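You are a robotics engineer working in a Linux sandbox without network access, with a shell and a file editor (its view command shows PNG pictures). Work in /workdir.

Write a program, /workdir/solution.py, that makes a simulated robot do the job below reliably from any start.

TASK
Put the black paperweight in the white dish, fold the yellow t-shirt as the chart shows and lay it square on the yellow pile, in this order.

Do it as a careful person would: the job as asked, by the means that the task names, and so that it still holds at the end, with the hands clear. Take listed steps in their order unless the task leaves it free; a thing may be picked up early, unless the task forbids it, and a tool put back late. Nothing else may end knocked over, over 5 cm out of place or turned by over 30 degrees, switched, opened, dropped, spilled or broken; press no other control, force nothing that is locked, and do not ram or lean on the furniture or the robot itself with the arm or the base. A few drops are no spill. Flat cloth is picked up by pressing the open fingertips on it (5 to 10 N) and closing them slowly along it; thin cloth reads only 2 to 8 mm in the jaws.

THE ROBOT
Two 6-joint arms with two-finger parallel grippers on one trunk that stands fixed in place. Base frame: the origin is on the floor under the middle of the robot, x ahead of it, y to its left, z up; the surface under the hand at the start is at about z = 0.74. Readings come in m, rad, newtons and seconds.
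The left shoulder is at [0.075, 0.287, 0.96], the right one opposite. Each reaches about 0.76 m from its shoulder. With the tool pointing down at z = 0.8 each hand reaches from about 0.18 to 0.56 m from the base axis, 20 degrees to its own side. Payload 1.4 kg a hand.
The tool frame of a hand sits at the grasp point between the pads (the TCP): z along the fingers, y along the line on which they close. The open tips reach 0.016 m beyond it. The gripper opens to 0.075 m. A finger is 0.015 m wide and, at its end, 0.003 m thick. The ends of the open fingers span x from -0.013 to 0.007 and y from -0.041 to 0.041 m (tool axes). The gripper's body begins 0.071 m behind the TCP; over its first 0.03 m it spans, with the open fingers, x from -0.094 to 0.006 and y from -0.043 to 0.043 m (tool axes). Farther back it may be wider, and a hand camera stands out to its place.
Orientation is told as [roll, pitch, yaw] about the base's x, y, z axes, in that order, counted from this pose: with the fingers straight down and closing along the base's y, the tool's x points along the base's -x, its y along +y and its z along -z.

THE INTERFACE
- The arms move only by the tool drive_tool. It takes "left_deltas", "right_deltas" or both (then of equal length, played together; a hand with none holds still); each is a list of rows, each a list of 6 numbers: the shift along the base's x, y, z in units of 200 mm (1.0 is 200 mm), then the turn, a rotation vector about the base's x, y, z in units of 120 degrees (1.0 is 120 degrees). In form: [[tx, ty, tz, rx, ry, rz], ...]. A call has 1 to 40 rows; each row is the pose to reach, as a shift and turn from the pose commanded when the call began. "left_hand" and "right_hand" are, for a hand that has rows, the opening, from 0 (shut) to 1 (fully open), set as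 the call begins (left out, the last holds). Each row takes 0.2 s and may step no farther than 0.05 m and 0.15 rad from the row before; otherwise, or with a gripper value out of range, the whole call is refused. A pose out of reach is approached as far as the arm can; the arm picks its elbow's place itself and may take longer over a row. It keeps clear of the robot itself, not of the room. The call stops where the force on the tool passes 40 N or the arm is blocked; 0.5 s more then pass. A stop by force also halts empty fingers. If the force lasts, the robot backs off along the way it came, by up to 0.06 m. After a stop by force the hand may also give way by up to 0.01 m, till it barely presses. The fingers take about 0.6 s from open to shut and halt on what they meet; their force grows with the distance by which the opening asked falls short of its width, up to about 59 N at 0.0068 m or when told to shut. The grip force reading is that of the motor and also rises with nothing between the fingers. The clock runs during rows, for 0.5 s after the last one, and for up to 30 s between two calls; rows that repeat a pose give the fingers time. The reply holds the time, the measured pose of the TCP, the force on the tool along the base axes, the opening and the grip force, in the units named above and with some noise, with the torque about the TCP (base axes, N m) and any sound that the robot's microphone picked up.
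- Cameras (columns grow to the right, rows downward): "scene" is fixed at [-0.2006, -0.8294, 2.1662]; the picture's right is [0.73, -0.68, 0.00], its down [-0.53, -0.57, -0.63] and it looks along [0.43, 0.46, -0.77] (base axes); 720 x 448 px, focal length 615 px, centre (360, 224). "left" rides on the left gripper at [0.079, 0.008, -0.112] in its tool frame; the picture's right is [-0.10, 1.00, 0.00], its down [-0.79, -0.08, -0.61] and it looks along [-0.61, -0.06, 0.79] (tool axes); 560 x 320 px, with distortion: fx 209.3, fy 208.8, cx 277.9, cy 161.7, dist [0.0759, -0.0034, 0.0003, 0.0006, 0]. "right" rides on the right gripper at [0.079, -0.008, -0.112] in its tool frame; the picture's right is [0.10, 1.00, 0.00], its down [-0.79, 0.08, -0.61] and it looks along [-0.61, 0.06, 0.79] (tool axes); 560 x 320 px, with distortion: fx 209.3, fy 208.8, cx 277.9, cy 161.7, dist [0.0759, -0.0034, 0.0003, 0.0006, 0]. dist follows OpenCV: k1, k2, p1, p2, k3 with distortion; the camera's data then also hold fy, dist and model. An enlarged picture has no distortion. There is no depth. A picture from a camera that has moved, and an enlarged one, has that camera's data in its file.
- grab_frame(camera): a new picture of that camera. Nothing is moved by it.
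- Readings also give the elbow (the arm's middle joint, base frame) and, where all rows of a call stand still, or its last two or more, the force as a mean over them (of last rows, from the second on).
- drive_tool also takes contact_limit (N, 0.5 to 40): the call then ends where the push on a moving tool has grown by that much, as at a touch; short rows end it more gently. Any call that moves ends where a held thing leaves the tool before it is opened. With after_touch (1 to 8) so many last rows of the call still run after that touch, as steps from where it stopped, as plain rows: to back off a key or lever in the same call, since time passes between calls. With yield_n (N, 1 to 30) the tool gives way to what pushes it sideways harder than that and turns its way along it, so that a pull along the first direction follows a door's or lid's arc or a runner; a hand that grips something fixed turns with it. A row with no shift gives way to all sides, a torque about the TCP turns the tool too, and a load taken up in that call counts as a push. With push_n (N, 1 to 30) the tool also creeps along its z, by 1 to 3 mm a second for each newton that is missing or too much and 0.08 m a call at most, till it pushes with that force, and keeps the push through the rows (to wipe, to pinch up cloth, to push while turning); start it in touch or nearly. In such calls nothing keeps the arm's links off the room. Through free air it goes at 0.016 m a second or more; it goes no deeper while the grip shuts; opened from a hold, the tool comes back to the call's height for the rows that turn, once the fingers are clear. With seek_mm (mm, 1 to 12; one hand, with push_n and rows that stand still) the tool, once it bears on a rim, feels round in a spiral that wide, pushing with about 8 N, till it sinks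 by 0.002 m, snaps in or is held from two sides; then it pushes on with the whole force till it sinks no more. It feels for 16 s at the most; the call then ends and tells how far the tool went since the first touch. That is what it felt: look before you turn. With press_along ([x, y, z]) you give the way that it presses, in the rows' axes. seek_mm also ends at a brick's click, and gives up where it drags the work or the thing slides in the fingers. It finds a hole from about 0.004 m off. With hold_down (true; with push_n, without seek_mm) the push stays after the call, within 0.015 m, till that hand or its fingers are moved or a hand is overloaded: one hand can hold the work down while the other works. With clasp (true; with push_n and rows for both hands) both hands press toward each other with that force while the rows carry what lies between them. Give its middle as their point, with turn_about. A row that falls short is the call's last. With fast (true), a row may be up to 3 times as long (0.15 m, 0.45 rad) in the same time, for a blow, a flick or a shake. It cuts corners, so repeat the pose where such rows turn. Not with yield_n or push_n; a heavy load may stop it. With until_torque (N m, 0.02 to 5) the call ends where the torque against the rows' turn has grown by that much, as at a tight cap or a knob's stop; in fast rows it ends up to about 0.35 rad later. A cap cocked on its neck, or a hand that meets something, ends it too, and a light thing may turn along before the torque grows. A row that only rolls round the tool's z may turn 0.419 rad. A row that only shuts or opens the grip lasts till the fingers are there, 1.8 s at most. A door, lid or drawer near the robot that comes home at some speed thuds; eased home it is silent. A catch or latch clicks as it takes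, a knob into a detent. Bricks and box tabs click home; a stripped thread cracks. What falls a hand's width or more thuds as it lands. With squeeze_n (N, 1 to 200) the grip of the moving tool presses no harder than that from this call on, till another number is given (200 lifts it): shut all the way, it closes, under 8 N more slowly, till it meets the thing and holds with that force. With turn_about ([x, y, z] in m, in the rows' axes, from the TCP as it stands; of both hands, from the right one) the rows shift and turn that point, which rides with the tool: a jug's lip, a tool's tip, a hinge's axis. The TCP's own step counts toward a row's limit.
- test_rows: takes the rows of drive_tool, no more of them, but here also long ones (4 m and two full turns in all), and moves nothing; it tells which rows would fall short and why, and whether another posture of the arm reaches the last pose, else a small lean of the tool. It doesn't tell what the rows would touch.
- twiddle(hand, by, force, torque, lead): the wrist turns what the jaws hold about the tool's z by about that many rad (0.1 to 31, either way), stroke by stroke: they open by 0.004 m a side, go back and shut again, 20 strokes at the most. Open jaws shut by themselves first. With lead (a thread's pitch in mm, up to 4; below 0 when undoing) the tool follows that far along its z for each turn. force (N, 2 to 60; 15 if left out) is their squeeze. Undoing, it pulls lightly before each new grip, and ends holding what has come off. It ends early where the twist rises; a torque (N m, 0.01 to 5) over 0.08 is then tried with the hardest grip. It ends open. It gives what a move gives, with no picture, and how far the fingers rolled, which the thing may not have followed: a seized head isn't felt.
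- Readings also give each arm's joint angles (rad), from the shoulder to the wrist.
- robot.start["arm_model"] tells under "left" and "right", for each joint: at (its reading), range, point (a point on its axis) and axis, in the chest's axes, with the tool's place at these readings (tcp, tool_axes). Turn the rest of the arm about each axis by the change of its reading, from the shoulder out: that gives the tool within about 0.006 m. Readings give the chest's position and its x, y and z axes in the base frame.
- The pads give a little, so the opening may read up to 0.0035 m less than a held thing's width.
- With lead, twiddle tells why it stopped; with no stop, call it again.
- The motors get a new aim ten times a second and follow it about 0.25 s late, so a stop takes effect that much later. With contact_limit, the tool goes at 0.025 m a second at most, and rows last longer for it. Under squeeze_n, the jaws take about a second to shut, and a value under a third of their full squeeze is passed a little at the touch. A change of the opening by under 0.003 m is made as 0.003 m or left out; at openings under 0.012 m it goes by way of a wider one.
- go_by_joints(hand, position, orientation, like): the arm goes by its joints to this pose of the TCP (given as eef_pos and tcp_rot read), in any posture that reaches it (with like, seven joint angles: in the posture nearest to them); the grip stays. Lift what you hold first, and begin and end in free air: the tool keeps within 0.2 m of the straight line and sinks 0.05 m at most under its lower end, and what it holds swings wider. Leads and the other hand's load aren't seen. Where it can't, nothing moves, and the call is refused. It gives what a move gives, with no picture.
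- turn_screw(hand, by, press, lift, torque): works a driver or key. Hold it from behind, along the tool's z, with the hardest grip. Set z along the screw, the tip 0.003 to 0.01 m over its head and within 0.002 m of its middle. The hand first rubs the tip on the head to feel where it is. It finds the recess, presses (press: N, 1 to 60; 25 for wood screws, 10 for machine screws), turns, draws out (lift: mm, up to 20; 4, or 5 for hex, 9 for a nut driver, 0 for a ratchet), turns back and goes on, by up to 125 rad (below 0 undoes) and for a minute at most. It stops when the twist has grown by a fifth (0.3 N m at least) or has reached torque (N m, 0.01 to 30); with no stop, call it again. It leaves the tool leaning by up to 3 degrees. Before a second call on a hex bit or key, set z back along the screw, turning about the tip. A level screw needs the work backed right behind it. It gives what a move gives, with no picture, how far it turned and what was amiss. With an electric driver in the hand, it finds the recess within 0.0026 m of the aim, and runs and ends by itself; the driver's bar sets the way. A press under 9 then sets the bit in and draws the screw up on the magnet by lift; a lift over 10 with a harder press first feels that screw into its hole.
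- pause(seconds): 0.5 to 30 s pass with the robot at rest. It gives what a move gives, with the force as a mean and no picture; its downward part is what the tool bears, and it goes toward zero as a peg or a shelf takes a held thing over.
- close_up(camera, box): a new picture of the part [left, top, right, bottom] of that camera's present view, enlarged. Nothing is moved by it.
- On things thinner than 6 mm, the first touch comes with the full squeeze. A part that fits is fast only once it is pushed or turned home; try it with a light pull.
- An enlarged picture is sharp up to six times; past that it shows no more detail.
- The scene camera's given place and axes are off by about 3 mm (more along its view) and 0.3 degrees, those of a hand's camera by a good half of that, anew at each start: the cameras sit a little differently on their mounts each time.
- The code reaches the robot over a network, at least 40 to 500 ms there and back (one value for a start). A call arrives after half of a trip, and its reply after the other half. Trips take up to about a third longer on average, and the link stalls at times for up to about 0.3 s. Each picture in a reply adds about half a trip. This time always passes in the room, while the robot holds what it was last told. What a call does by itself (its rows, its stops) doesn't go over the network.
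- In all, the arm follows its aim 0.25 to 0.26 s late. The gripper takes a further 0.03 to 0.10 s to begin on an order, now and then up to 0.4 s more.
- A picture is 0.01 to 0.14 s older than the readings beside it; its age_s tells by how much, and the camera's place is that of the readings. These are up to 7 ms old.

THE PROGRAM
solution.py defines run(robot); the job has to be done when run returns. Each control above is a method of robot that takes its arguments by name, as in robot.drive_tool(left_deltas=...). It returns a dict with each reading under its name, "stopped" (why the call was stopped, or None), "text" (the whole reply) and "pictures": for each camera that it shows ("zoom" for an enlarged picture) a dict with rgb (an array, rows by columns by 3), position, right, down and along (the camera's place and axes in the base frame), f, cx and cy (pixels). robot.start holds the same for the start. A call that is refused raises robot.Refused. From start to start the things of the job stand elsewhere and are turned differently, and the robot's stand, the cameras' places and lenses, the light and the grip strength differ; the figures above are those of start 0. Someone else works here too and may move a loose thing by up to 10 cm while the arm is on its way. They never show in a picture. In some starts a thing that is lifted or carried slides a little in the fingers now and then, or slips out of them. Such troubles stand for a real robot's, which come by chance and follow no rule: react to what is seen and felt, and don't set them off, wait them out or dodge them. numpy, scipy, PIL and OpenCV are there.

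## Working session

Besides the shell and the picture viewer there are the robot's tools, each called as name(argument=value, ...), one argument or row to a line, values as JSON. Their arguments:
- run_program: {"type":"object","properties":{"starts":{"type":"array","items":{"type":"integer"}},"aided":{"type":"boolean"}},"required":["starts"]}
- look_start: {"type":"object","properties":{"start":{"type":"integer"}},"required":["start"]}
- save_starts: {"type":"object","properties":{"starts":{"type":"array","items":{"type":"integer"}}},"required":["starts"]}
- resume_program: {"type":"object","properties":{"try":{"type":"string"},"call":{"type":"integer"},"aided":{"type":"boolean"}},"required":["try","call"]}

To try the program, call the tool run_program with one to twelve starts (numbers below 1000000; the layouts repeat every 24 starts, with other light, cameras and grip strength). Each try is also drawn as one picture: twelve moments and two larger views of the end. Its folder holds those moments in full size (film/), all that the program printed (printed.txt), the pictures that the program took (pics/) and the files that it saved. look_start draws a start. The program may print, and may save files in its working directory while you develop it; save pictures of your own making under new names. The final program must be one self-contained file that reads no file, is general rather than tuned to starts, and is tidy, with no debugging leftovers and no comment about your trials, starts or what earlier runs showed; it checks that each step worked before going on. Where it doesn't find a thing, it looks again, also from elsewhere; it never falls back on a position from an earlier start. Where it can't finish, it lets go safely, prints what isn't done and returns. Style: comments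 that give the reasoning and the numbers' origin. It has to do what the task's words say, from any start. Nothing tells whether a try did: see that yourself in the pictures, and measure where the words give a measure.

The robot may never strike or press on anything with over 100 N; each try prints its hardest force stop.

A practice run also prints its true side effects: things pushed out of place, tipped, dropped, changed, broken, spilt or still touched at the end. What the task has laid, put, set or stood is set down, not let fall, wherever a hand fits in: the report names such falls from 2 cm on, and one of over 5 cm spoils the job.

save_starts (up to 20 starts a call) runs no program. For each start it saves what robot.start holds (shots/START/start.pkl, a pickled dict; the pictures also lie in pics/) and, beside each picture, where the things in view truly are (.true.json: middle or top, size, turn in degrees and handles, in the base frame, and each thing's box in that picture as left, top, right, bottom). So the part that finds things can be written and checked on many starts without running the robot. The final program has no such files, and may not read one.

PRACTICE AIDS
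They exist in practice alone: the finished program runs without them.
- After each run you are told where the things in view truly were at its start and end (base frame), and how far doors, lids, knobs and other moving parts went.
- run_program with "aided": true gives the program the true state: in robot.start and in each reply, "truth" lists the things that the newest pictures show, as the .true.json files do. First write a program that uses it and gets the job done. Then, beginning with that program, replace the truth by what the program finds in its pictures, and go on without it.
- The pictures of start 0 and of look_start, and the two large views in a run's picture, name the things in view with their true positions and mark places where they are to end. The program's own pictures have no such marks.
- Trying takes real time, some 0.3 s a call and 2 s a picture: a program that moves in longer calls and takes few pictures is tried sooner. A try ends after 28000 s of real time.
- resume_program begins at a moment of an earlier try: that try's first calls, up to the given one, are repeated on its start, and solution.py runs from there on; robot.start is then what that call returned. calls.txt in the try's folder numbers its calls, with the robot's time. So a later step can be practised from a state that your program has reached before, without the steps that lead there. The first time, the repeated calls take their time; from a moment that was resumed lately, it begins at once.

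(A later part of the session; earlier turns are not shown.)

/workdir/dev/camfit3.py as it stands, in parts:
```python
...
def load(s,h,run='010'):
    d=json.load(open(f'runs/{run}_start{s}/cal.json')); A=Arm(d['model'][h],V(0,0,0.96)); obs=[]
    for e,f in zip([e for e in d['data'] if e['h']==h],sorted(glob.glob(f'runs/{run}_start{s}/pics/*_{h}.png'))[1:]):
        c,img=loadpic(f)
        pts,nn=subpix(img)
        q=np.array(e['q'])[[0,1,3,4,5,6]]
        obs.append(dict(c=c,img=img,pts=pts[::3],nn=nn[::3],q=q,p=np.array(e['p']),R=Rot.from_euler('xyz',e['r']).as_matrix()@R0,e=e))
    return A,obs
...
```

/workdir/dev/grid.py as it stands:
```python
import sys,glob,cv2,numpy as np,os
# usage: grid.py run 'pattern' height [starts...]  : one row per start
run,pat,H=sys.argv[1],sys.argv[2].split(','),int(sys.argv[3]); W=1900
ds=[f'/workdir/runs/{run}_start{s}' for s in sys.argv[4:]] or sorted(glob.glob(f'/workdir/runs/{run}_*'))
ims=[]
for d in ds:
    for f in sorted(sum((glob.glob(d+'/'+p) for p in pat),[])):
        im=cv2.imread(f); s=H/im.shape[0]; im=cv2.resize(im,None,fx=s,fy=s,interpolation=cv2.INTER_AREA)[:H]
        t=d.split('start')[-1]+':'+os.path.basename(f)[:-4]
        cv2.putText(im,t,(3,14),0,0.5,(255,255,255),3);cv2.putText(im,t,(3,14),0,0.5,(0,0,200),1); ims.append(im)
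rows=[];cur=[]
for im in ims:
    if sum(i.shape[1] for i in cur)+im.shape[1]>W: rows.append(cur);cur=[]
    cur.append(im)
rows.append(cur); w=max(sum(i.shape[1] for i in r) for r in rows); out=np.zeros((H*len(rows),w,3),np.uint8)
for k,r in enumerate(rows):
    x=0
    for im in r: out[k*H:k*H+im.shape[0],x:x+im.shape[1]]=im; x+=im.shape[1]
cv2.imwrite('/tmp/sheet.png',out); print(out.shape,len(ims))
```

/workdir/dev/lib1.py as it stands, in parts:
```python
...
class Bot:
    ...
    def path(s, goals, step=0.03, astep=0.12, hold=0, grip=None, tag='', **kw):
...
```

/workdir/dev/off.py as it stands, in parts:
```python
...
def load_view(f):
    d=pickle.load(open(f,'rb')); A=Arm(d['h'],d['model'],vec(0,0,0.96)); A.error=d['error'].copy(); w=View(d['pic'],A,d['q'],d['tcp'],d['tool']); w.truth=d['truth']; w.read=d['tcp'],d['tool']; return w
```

```bash
cd /workdir; for s in 0 1 2 3 5 7 9 10; do echo "== $s"; grep -h "watch\|right edge\|strip \[\|neck \[4\|along\|o=0.0\|VERD\|!!\|package\|Trouble\|Error\|Reach" runs/042_start$s/log.txt | grep -v raise | cut -c1-190 | sed 's/\. / /g; s/  */ /g'; done
```

```text
== 0
 along 0.05 tilt 40.0
 !![43] right hand out of reach, approached as far as the arm can: row 19 (row 19: the arm would meet the other arm; short by 0.02 m and 0.087 rad)
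 watch right [88 87 87 87 87 86 86 91.] 0.092
 right edge [91 87 87 85 83 82 82 83.] 0.94
 along 0.04 tilt 10.0
 !![61] right hand out of reach, approached as far as the arm can: row 18 (row 18: the arm would meet the other arm; short by 0.009 m and 0.035 rad)
 watch right [93 91 89 89 nan nan nan 89.] 0.093
 !![63] left hand out of reach, approached as far as the arm can: row 1 (row 1: the arm would meet the other arm; short by 0.025 m and 0.052 rad)
 !![64] left hand out of reach, approached as far as the arm can: row 1 (row 1: the arm would meet the other arm; short by 0.045 m and 0.017 rad)
 !![65] right hand out of reach, approached as far as the arm can: row 1 (row 1: the arm would meet the other arm; short by 0.03 m and 0.122 rad)
 !![66] left hand out of reach, approached as far as the arm can: row 1 (row 1: the arm would meet the other arm; short by 0.044 m and 0.017 rad)
 strip [nan nan nan nan nan nan 90 91.] [nan nan nan nan 90 93 93 93.] [ nan nan nan nan nan nan 183 184.] 0.8 0.0
 !![68] left hand out of reach, approached as far as the arm can: row 1 (row 1: the arm would meet the other arm; short by 0.034 m and 0.14 rad)
 strip [nan nan nan nan nan nan 90 91.] [nan nan nan nan 90 93 93 93.] [ nan nan nan nan nan nan 183 184.] 0.8 0.0
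 !![70] left hand out of reach, approached as far as the arm can: row 1 (row 1: the arm would meet the other arm; short by 0.034 m and 0.14 rad)
 strip [nan nan nan nan nan nan 90 91.] [nan nan nan nan 90 93 93 93.] [ nan nan nan nan nan nan 183 184.] 0.8 0.0
<run_path>.Trouble: the shirt was not found with its sides folded in
== 1
<run_path>.Trouble: the paperweight was not found
== 2
 along 0.04 tilt 23.0
 !![43] right hand out of reach, approached as far as the arm can: row 18 (row 18: the arm would meet the other arm; short by 0.023 m and 0.087 rad)
 watch right [124 121 112 104 100 91 89 89.] 0.092
 watch right [95 95 91 88 86 82 84 88.] 0.092
 !![49] right hand out of reach, approached as far as the arm can: row 2 (row 2: the arm would meet the other arm; short by 0.009 m and 0.035 rad)
 !![50] left hand out of reach, approached as far as the arm can: row 6 (row 6: the arm would meet the other arm; short by 0.01 m and 0.105 rad)
 !![52] left hand out of reach, approached as far as the arm can: row 1 (row 1: the arm would meet the other arm; short by 0.014 m and 0.14 rad)
 right edge [nan nan nan nan nan 96 97 99.] 0.5
 along 0.04 tilt 0.0
 !![63] right hand out of reach, approached as far as the arm can: row 15 (row 15: the arm would meet the other arm; short by 0.015 m and 0.052 rad)
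 watch right [nan 79 76 78 80 nan nan nan] 0.092
 !![65] left hand out of reach, approached as far as the arm can: row 1 (row 1: the arm would meet the other arm; short by 0.018 m and 0.035 rad)
 !![66] left hand out of reach, approached as far as the arm can: row 1 (row 1: the arm would meet the other arm; short by 0.035 m and 0.017 rad)
 !![67] right hand out of reach, approached as far as the arm can: row 1 (row 1: the arm would meet the other arm; short by 0.038 m and 0.122 rad)
 !![68] left hand out of reach, approached as far as the arm can: row 1 (row 1: the arm would meet the other arm; short by 0.037 m and 0.017 rad)
 strip [nan nan nan nan nan nan 87 88.] [ nan nan nan 100 98 98 98 99.] [ nan nan nan nan nan nan 185 188.] 0.59 -0.004
 !![70] left hand out of reach, approached as far as the arm can: row 6 (row 6: the arm would meet the other arm; short by 0.003 m and 0.017 rad)
 strip [86 86 87 88 89 88 90 89.] [102 100 96 95 98 98 91 99.] [188 186 183 183 187 186 180 188.] 1.0 -0.003
 neck [434 10.]
 !![72] left hand out of reach, approached as far as the arm can: row 1 (row 1: the arm would meet the other arm; short by 0.028 m and 0.105 rad)
 !![74] left hand out of reach, approached as far as the arm can: row 17 (row 17: the arm would meet the other arm; short by 0.011 m and 0.07 rad)
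 strip [77 79 81 83 84 84 85 87.] [110 105 103 101 98 96 95 95.] [187 184 184 183 182 180 180 182.] 1.0 0.005
 neck [434 9.]
 package [85 83 83 84 86.] [98 92 94 96 97.] [183 176 177 180 183.] fold [ nan 218 218.] 1.0
 package [87 84 83 88 94.] [ 90 91 95 99 100.] [177 176 179 187 194.] fold [219 217 220.] 1.0
VERDICT laid corners [[-109, -79], [98, -116], [119, 81], [-80, 87]] neck [118 -39.] own [[91, 58], [62, -58], [60, 32], [65, -31]] top 34
== 3
 along 0.04 tilt 25.0
 !![43] right hand out of reach, approached as far as the arm can: row 18 (row 18: the arm would meet the other arm; short by 0.021 m and 0.07 rad)
 watch right [ nan nan 105 100 91 84 nan 79.] 0.092
 !![47] right hand out of reach, approached as far as the arm can: row 2 (row 2: the arm would meet the other arm; short by 0.01 m and 0.035 rad)
 !![48] left hand out of reach, approached as far as the arm can: row 8 (row 8: the arm would meet the other arm; short by 0.006 m and 0.07 rad)
 !![50] left hand out of reach, approached as far as the arm can: row 1 (row 1: the arm would meet the other arm; short by 0.013 m and 0.14 rad)
 right edge [ nan nan nan 102 100 94 90 87.] 0.51
 along 0.04 tilt 0.0
 !![61] right hand out of reach, approached as far as the arm can: row 15 (row 15: the arm would meet the other arm; short by 0.005 m and 0.017 rad)
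 watch right [nan 66 69 71 74 77 nan nan] 0.092
 !![63] left hand out of reach, approached as far as the arm can: row 1 (row 1: the arm would meet the other arm; short by 0.008 m and 0.017 rad)
 !![65] right hand out of reach, approached as far as the arm can: row 1 (row 1: the arm would meet the other arm; short by 0.019 m and 0.07 rad)
 !![66] left hand out of reach, approached as far as the arm can: row 1 (row 1: the arm would meet the other arm; short by 0.005 m and 0.035 rad)
 strip [nan nan nan nan nan nan nan 85.] [ nan nan nan nan 102 96 92 90.] [ nan nan nan nan nan nan nan 175.] 0.79 0.0
 !![68] left hand out of reach, approached as far as the arm can: row 7 (row 7: the arm would meet the other arm; short by 0.021 m and 0.105 rad)
 strip [nan nan nan 74 75 78 82 85.] [120 114 108 104 101 96 92 88.] [ nan nan nan 178 177 174 174 173.] 1.0 0.006
 neck [430 5.]
 !![70] left hand out of reach, approached as far as the arm can: row 1 (row 1: the arm would meet the other arm; short by 0.021 m and 0.122 rad)
 !![72] left hand out of reach, approached as far as the arm can: row 16 (row 16: the arm would meet the other arm; short by 0.013 m and 0.07 rad)
 strip [91 90 88 87 85 84 83 82.] [96 94 93 93 92 90 89 89.] [187 184 181 180 177 173 173 172.] 1.0 0.002
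 neck [431 6.]
 package [92 91 89 87 99.] [87 82 80 82 83.] [179 174 169 169 181.] fold [214 215 220.] 0.94
 package [ 94 92 89 91 100.] [74 77 82 85 87.] [169 169 171 177 187.] fold [212 213 222.] 0.93
VERDICT laid corners [[-107, -90], [98, -94], [107, 67], [-105, 87]] neck [108 -25.] own [[52, 110], [68, -48], [41, 25], [28, -23]] top 39
== 5
 along 0.05 tilt 40.0
 !![43] right hand out of reach, approached as far as the arm can: row 19 (row 19: the arm would meet the other arm; short by 0.022 m and 0.087 rad)
 watch right [80 83 86 88 88 85 86 93.] 0.092
 right edge [84 85 86 84 82 81 82 85.] 0.82
 along 0.04 tilt 18.0
 !![61] right hand out of reach, approached as far as the arm can: row 19 (row 19: the arm would meet the other arm; short by 0.017 m and 0.07 rad)
 watch right [90 83 82 84 nan nan 88 89.] 0.096
 !![63] left hand out of reach, approached as far as the arm can: row 1 (row 1: the arm would meet the other arm; short by 0.016 m and 0.035 rad)
 !![64] left hand out of reach, approached as far as the arm can: row 1 (row 1: the arm would meet the other arm; short by 0.042 m and 0.017 rad)
 !![65] right hand out of reach, approached as far as the arm can: row 1 (row 1: the arm would meet the other arm; short by 0.015 m and 0.07 rad)
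 !![66] left hand out of reach, approached as far as the arm can: row 1 (row 1: the arm would meet the other arm; short by 0.038 m and 0.017 rad)
 strip [nan nan nan nan nan nan 90 93.] [nan nan nan nan 86 90 95 96.] [ nan nan nan nan nan nan 186 189.] 0.68 0.007
 !![68] left hand out of reach, approached as far as the arm can: row 1 (row 1: the arm would meet the other arm; short by 0.036 m and 0.14 rad)
 strip [nan nan nan nan nan nan 90 93.] [nan nan nan nan 87 91 96 96.] [ nan nan nan nan nan nan 185 189.] 0.75 0.007
 !![70] left hand out of reach, approached as far as the arm can: row 1 (row 1: the arm would meet the other arm; short by 0.036 m and 0.14 rad)
 strip [nan nan nan nan nan nan 89 92.] [nan nan nan nan 87 91 96 97.] [ nan nan nan nan nan nan 185 189.] 0.73 0.008
<run_path>.Trouble: the shirt was not found with its sides folded in
== 7
 along 0.04 tilt 0.0
 watch left [83 77 77 80 nan nan nan 93.] 0.092
 right edge [nan 77 79 81 81 83 87 91.] 0.72
 along 0.04 tilt 0.0
 !![63] right hand out of reach, approached as far as the arm can: row 16 (row 16: the arm would meet the other arm; short by 0.005 m and 0.017 rad)
 watch right [75 74 69 69 nan nan nan 87.] 0.092
 !![65] left hand out of reach, approached as far as the arm can: row 1 (row 1: the arm would meet the other arm; short by 0.005 m and 0.017 rad)
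 !![66] left hand out of reach, approached as far as the arm can: row 1 (row 1: the arm would meet the other arm; short by 0.026 m and 0.017 rad)
 !![67] right hand out of reach, approached as far as the arm can: row 1 (row 1: the arm would meet the other arm; short by 0.021 m and 0.14 rad)
 !![68] left hand out of reach, approached as far as the arm can: row 11 (row 11: the arm would meet the other arm; short by 0.012 m and 0.052 rad)
 strip [nan nan nan 73 76 81 86 92.] [77 77 80 82 82 84 86 87.] [ nan nan nan 156 158 164 172 179.] 1.0 0.003
 neck [430 2.]
 !![70] left hand out of reach, approached as far as the arm can: row 1 (row 1: the arm would meet the other arm; short by 0.026 m and 0.105 rad)
 !![72] left hand out of reach, approached as far as the arm can: row 15 (row 15: the arm would meet the other arm; short by 0.003 m and 0.017 rad)
 strip [67 68 70 70 71 74 78 82.] [76 77 83 86 88 90 93 97.] [143 146 153 156 160 165 171 179.] 1.0 0.002
 neck [434 5.]
 !![75] right hand out of reach, approached as far as the arm can: row 1 (row 1: the arm would meet the other arm; short by 0.021 m and 0.122 rad)
 !![78] right hand out of reach, approached as far as the arm can: row 1 (row 1: the arm would meet the other arm; short by 0.029 m and 0.122 rad)
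 !![80] left hand out of reach, approached as far as the arm can: row 2 (row 2: joint 4 at its end (1 is at the shoulder); short by 0.019 m and 0.0 rad)
 strip [74 76 79 80 82 87 90 95.] [69 nan 74 76 77 78 80 83.] [143 nan 152 156 159 165 171 178.] 1.0 0.002
 neck [432 3.]
 strip [73 75 76 77 79 82 86 90.] [nan nan 76 79 81 83 nan 89.] [ nan nan 153 156 159 165 nan 178.] 1.0 0.0
 neck [432 3.]
 strip [74 76 78 78 80 83 86 90.] [69 nan 75 78 80 82 nan 89.] [143 nan 153 156 160 165 nan 178.] 1.0 0.0
 neck [432 4.]
 S=fold_hem(b,S); b.shirt(); b.park(RIGHT); F=locate_package(b,S); b.park(LEFT); Q=locate_pile(b); b.park(RIGHT); b.mark('pack',F); b.mark('pile',Q)
<run_path>.Trouble: the hem could not be pinched
== 9
 along 0.04 tilt 35.0
 !![47] right hand out of reach, approached as far as the arm can: row 18 (row 18: the arm would meet the other arm; short by 0.02 m and 0.07 rad)
 watch right [90 90 91 92 92 90 90 92.] 0.092
 right edge [91 88 87 85 84 82 80 79.] 0.95
 along 0.04 tilt 7.0
 !![65] right hand out of reach, approached as far as the arm can: row 17 (row 17: the arm would meet the other arm; short by 0.006 m and 0.017 rad)
 watch right [94 94 89 83 84 nan nan nan] 0.092
 !![67] left hand out of reach, approached as far as the arm can: row 3 (row 3: the arm would meet the other arm; short by 0.004 m and 0.0 rad)
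 !![68] left hand out of reach, approached as far as the arm can: row 1 (row 1: the arm would meet the other arm; short by 0.039 m and 0.017 rad)
 !![69] right hand out of reach, approached as far as the arm can: row 1 (row 1: the arm would meet the other arm; short by 0.027 m and 0.105 rad)
 !![70] left hand out of reach, approached as far as the arm can: row 1 (row 1: the arm would meet the other arm; short by 0.032 m and 0.017 rad)
 strip [nan nan nan nan nan nan nan 87.] [nan nan nan nan 89 89 89 90.] [ nan nan nan nan nan nan nan 177.] 0.63 -0.004
 !![72] left hand out of reach, approached as far as the arm can: row 1 (row 1: the arm would meet the other arm; short by 0.034 m and 0.14 rad)
 strip [nan nan nan nan nan nan nan 88.] [nan nan nan nan 89 90 90 90.] [ nan nan nan nan nan nan nan 178.] 0.66 -0.002
 !![74] left hand out of reach, approached as far as the arm can: row 1 (row 1: the arm would meet the other arm; short by 0.034 m and 0.14 rad)
 strip [nan nan nan nan nan nan nan 88.] [nan nan nan nan 89 90 90 91.] [ nan nan nan nan nan nan nan 179.] 0.66 -0.002
<run_path>.Trouble: the shirt was not found with its sides folded in
== 10
 along 0.04 tilt 8.0
 watch left [100 92 81 78 nan nan 87 nan] 0.092
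 right edge [91 86 84 84 85 86 89 91.] 0.91
 along 0.04 tilt 0.0
 !![61] right hand out of reach, approached as far as the arm can: row 18 (row 18: the arm would meet the other arm; short by 0.012 m and 0.052 rad)
 watch right [107 97 95 94 nan nan nan 90.] 0.092
 watch right [109 98 94 92 nan nan nan 83.] 0.092
 watch right [110 99 93 91 nan nan nan 81.] 0.092
 !![68] left hand out of reach, approached as far as the arm can: row 3 (row 3: the arm would meet the other arm; short by 0.012 m and 0.0 rad)
 !![70] right hand out of reach, approached as far as the arm can: row 1 (row 1: the arm would meet the other arm; short by 0.006 m and 0.035 rad)
 !![71] left hand out of reach, approached as far as the arm can: row 12 (row 12: the arm would meet the other arm; short by 0.022 m and 0.105 rad)
 strip [nan nan 92 89 85 81 77 77.] [ 91 91 91 95 98 102 103 106.] [ nan nan 183 184 183 183 181 183.] 1.0 0.034
 neck [433 6.]
 package [89 89 89 90 90.] [92 87 88 88 87.] [181 176 177 178 177.] fold [217 212 216.] 1.0
 package [79 79 80 84 87.] [102 100 98 96 94.] [181 179 178 180 180.] fold [221 214 215.] 0.96
VERDICT laid corners [[-107, -68], [97, -100], [120, 80], [-92, 96]] neck [117 -12.] own [[72, 67], [51, -88], [42, 24], [53, -7]] top 40
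```

```bash
cd /workdir; python3 dev/grid.py 042 '*_pk.png,*_z.png,*_pile.png,*_laid.png' 270 2 3 10; for s in 2 3 10; do echo == $s; grep -A9 "MARK spun" runs/042_start$s/log.txt | cut -c1-200; done; cat runs/042_start1/log.txt | head -14; ls runs/042_start1
```

```text
(810, 1851, 3) 15
== 2
MARK spun call 109
[111] low    t=207 w=976 l [0.493 0.123 0.777] e=[-2  1  2] 1d F=[0 0 1] o=44.6 | r [ 0.505 -0.001  0.779] e=[0 3 6] 2d F=[-2 -1  1] o=45.4
[113] press  t=209 w=1002 l [0.496 0.122 0.753] e=[-1  1  5] 1d F=[ 1 -1 11] o=44.6 | r [ 0.504 -0.005  0.751] e=[1 2 6] 1d F=[1 2 9] o=45.4
[115] pinch  t=212 w=1038 l [0.486 0.119 0.754] e=[12  0  6] 2d F=[ 3 -1  6] o=4.0 | r [ 0.491 -0.002  0.752] e=[10  7  7] 3d F=[4 3 6] o=6.5
    spread {'left': np.float64(0.06548207029347924), 'right': np.float64(-0.06356407813741924)}
[116] carry  t=216 w=1085 l [0.41  0.119 0.994] e=[0 0 2] 0d F=[ 0  1 -2] o=4.3 | r [ 0.418 -0.005  0.992] e=[-1  5  0] 1d F=[ 1  1 -1] o=6.1
[119] carry  t=219 w=1123 l [ 0.433 -0.206  0.99 ] e=[-1  0 -2] 0d F=[-3  6 -3] o=4.3 | r [ 0.437 -0.333  0.99 ] e=[-8  1 -2] 1d F=[2 0 0] o=6.1
[121] carry  t=224 w=1168 l [ 0.255 -0.217  0.833] e=[ 0  2 -4] 1d F=[ 3 -4  0] o=4.0 | r [ 0.266 -0.344  0.841] e=[1 4 4] 1d F=[2 1 0] o=6.1
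[124] carry  t=225 w=1189 l [ 0.234 -0.219  0.811] e=[4 1 1] 1d F=[ 0 -1  2] o=4.0 | r [ 0.242 -0.347  0.815] e=[2 3 5] 1d F=[3 0 1] o=6.1
VERDICT laid corners [[-109, -79], [98, -116], [119, 81], [-80, 87]] neck [118. -39.] own [[91, 58], [62, -58], [60, 32], [65, -31]] top 34
== 3
MARK spun call 107
[108] FAR    t=213 w=920 l [0.505 0.107 0.827] e=[ 1  2 -1] 0d F=[1 0 1] o=45.0 | r [ 0.49  -0.005  0.822] e=[-4 16 -2] 5d F=[-3 -1  0] o=44.6
[109] low    t=215 w=927 l [0.503 0.106 0.778] e=[-1  1  2] 0d F=[0 1 1] o=45.0 | r [ 0.492 -0.004  0.776] e=[-2 16  4] 3d F=[-1 -2  1] o=44.5
[110] FAR    t=216 w=939 l [0.501 0.106 0.762] e=[-5  2 -3] 1d F=[-4  1  0] o=45.0 | r [ 0.488 -0.02   0.755] e=[-9 16 -7] 2d F=[ 5  4 -1] o=44.6
[111] press  t=217 w=957 l [0.506 0.106 0.752] e=[0 2 5] 0d F=[1 0 9] o=44.9 | r [ 0.491 -0.019  0.749] e=[-6 18  4] 3d F=[ 3  1 13] o=44.5
[112] FAR    t=219 w=972 l [0.498 0.105 0.754] e=[3 0 6] 1d F=[2 0 8] o=21.7 | r [ 0.483 -0.015  0.75 ] e=[-3 21  5] 4d F=[3 2 9] o=22.1
[113] pinch  t=220 w=989 l [0.493 0.104 0.753] e=[ 9 -2  5] 3d F=[ 3 -1  6] o=7.6 | r [ 0.481 -0.014  0.75 ] e=[ 6 20  6] 5d F=[4 3 8] o=5.5
    spread {'left': np.float64(0.06525461391386533), 'right': np.float64(-0.06175073113839548)}
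[114] carry  t=224 w=1027 l [0.419 0.117 0.994] e=[-2  2  2] 0d F=[-1  0 -2] o=7.4 | r [0.407 0.004 0.985] e=[-2 16 -7] 2d F=[ 0  0 -2] o=5.9
[117] carry  t=228 w=1069 l [ 0.482 -0.232  0.995] e=[-3 -3  3] 2d F=[-2  4  2] o=7.1 | r [ 0.468 -0.349  0.984] e=[-9  7 -8] 2d F=[ 5 -2 -2] o=5.7
== 10
MARK spun call 106
[108] low    t=198 w=904 l [0.475 0.116 0.79 ] e=[-5 -5 14] 1d F=[ 0 -1  1] o=45.1 | r [ 0.489 -0.002  0.774] e=[-3  3  1] 2d F=[0 0 1] o=45.5
[110] press  t=200 w=926 l [0.476 0.124 0.754] e=[-10  -2   7] 0d F=[1 0 4] o=44.8 | r [ 0.493 -0.002  0.747] e=[-3  5  3] 2d F=[ 0  0 12] o=45.5
[112] pinch  t=204 w=966 l [0.463 0.122 0.756] e=[ 0 -1  8] 2d F=[ 4 -1  3] o=5.9 | r [0.48  0.002 0.75 ] e=[ 6 11  6] 4d F=[3 2 6] o=5.9
    spread {'left': np.float64(0.07062774733396197), 'right': np.float64(-0.05903404783496599)}
[113] carry  t=207 w=1001 l [0.392 0.118 1.008] e=[-4 -3 16] 1d F=[ 0  0 -2] o=5.9 | r [ 0.405 -0.004  0.989] e=[-2  5 -3] 2d F=[2 1 0] o=5.9
[116] carry  t=211 w=1039 l [ 0.486 -0.22   1.   ] e=[-9 -4  8] 1d F=[-2  3  0] o=5.6 | r [ 0.494 -0.343  0.983] e=[-4  2 -9] 2d F=[0 0 1] o=5.6
[118] carry  t=215 w=1093 l [ 0.317 -0.228  0.859] e=[ 2 -6 22] 2d F=[ 1 -1  0] o=5.3 | r [ 0.317 -0.347  0.836] e=[-2  5 -1] 2d F=[1 0 1] o=5.6
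[121] carry  t=217 w=1118 l [ 0.289 -0.227  0.822] e=[-1 -4 12] 1d F=[ 4 -4  0] o=5.3 | r [ 0.292 -0.347  0.813] e=[-2  5  3] 2d F=[2 1 0] o=5.6
VERDICT laid corners [[-107, -68], [97, -100], [120, 80], [-92, 96]] neck [117. -12.] own [[72, 67], [51, -88], [42, 24], [53, -7]] top 40
shirt [-2.8  0.2  0.5] [311, 184, 257, 313, 209, 260, 222, 240]
    dish [ 0.532 -0.198  0.744] 0.075
    dish [ 0.536 -0.192  0.744] 0.089
    weight None 0.012
    pile [ 0.322 -0.257] -1.0 0.75
    weight None 0.012
    weight None 0.012
    weight None 0.012
    weight None 0.012
    weight None 0.012
    weight None 0.012
    weight None 0.012
    weight None 0.012
    weight None 0.012
002_left.pkl
003_right.pkl
005_left.pkl
006_right.pkl
008_left.pkl
009_right.pkl
011_left.pkl
012_right.pkl
015_right.pkl
017_right.pkl
019_right.pkl
021_right.pkl
023_right.pkl
025_right.pkl
cal.json
calls.txt
film
film.png
log.txt
pics
printed.txt
solution.py
```

View /tmp/sheet.png

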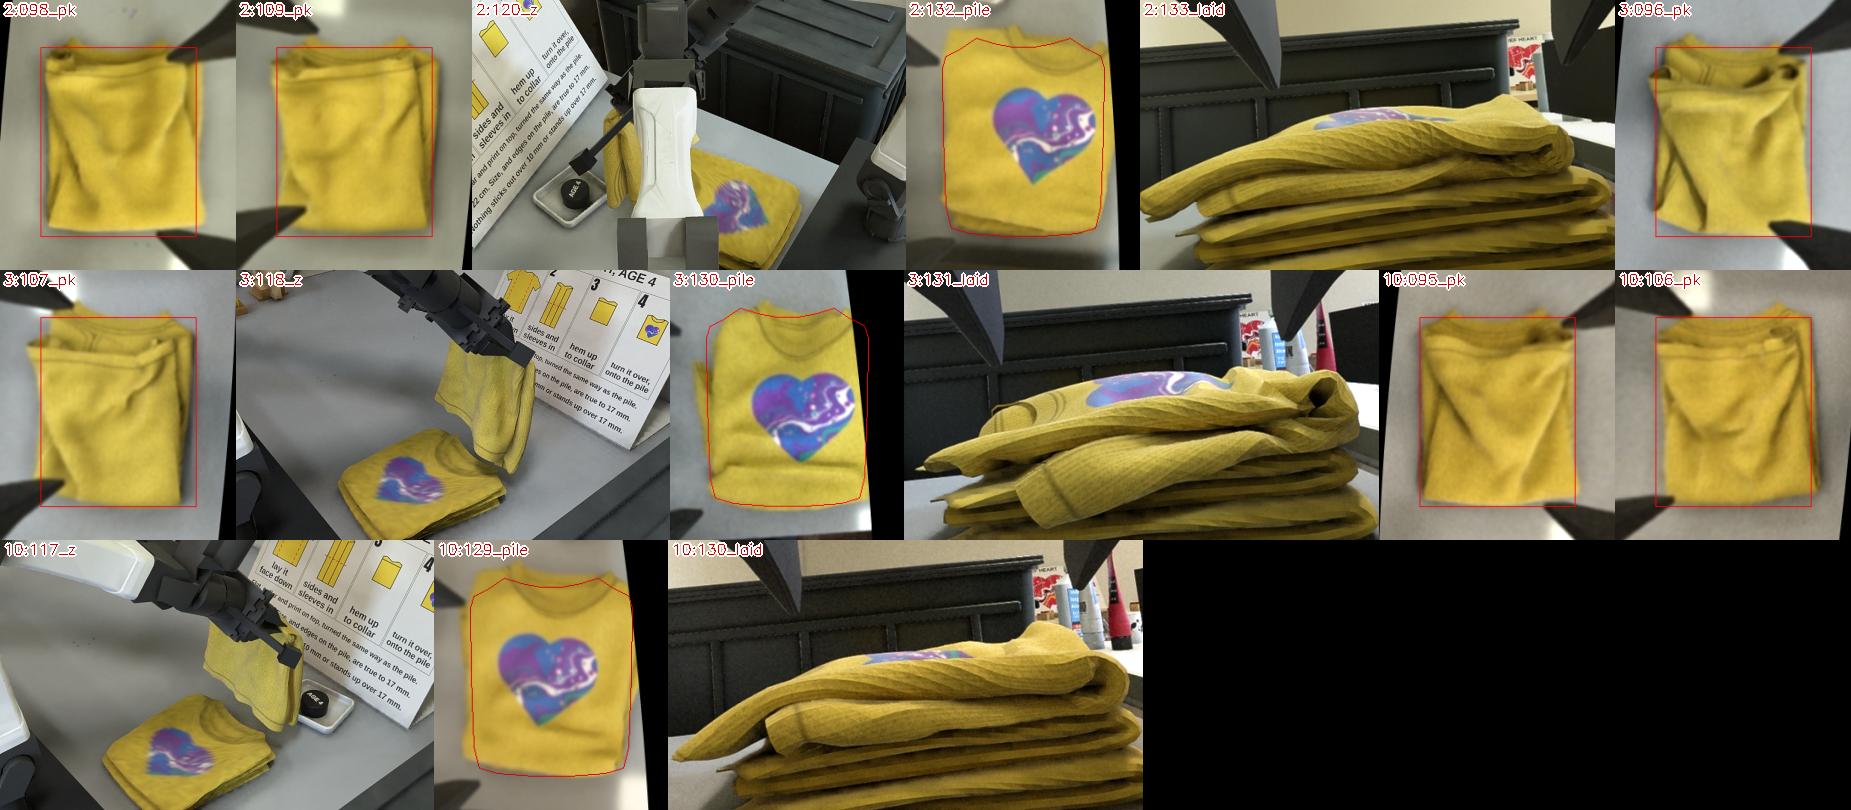

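```bash
cd /workdir; grep -ln spheres dev/*.py; python3 - <<'E'
import pickle,numpy as np
d=pickle.load(open('/workdir/dev/spheres.pkl','rb')); print(type(d), (list(d)[:10] if hasattr(d,'keys') else len(d))); print(str(d)[:900])
st=pickle.load(open('/workdir/shots/0/start.pkl','rb')); print(list(st)); m=st['arm_model']['left']; print(list(m)); print(np.round(m['point'],3))
E
python3 - <<'E'
import sys; sys.path.insert(0,'/workdir/dev')
from off import *
ims=[np.clip(load_view(f'/workdir/runs/042_start1/{n}_right.pkl').rgb*1.5,0,255).astype(np.uint8)[...,::-1] for n in ('015','019','023')]
cv2.imwrite('/tmp/sheet.png',np.hstack(ims))
E
```

```text
dev/gfit2.py
<class 'tuple'> 2
(array([0, 1, 1, 1, 1, 2, 2, 2, 3, 4, 4, 4, 4, 4, 4, 4, 4, 4]), array([[-0.00157223, -0.00305517, -0.00140642,  0.04800651],
       [-0.20957327,  0.00531609, -0.01790641,  0.04842451],
       [-0.11207442,  0.03534133, -0.03259265,  0.00414447],
       [-0.07685847,  0.00785987,  0.03655516, -0.10952489],
       [ 0.05263879, -0.01351113, -0.02274436,  0.01250116],
       [-0.05580845, -0.02988987,  0.03286086,  0.01215578],
       [ 0.09193305, -0.01145666, -0.01503786,  0.01578088],
       [-0.06288832, -0.02258427, -0.02446912,  0.01175144],
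       [-0.00498174, -0.00504253,  0.00751054, -0.04028493],
       [-0.13723771, -0.12370848, -0.1191653 , -0.14026983],
       [-0.07272375,  0.05492613, -0.04459305,  0.01197321],
       [-0.06512678, -0.04096099, -0.09093716,  0.0112503 ],
       [ 0.02354661, -0.02583259, -0.11569905,  0.01308103],
       [ 0.03394189, -0.00323881, -0.052067
['stopped', 'text', 'time', 'left_eef_pos', 'left_tcp_rot', 'left_wrist_force', 'left_wrist_torque', 'left_opening', 'left_grip_force', 'left_joint angles', 'left_elbow', 'right_eef_pos', 'right_tcp_rot', 'right_wrist_force', 'right_wrist_torque', 'right_opening', 'right_grip_force', 'right_joint angles', 'right_elbow', 'chest position', 'chest axes', 'pictures', 'arm_model']
['at', 'range', 'point', 'axis', 'slides', 'tcp', 'tool_axes']
[[ 0.06   0.3   -0.041]
 [ 0.075  0.287  0.   ]
 [ 0.075  0.287  0.   ]
 [ 0.116  0.25   0.258]
 [ 0.303  0.082  0.276]
 [ 0.332  0.056  0.202]
 [ 0.303  0.082  0.167]]
```

View /tmp/sheet.png

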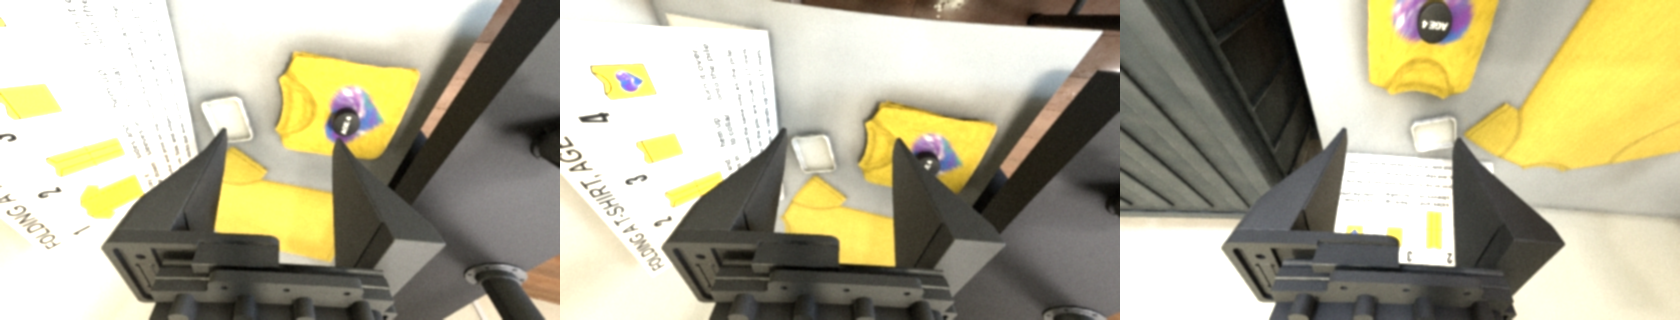

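```bash
cd /workdir; python3 - <<'E'
import sys; sys.path.insert(0,'/workdir/dev')
from off import *
rows=[]
for s,ns in (2,(117,122,125)),(10,(114,119,122)):
  for k,h in enumerate(('left','right')):
    ims=[]
    for n in ns:
        im=load_view(f'/workdir/runs/042_start{s}/{n+k}_{h}.pkl').rgb; ims.append(np.clip(im*215/np.percentile(im,97),0,255).astype(np.uint8)[::-1,::-1,::-1])
    rows.append(np.hstack(ims))
cv2.imwrite('/tmp/sheet.png',np.vstack(rows))
E
```

```text
(no output)
```

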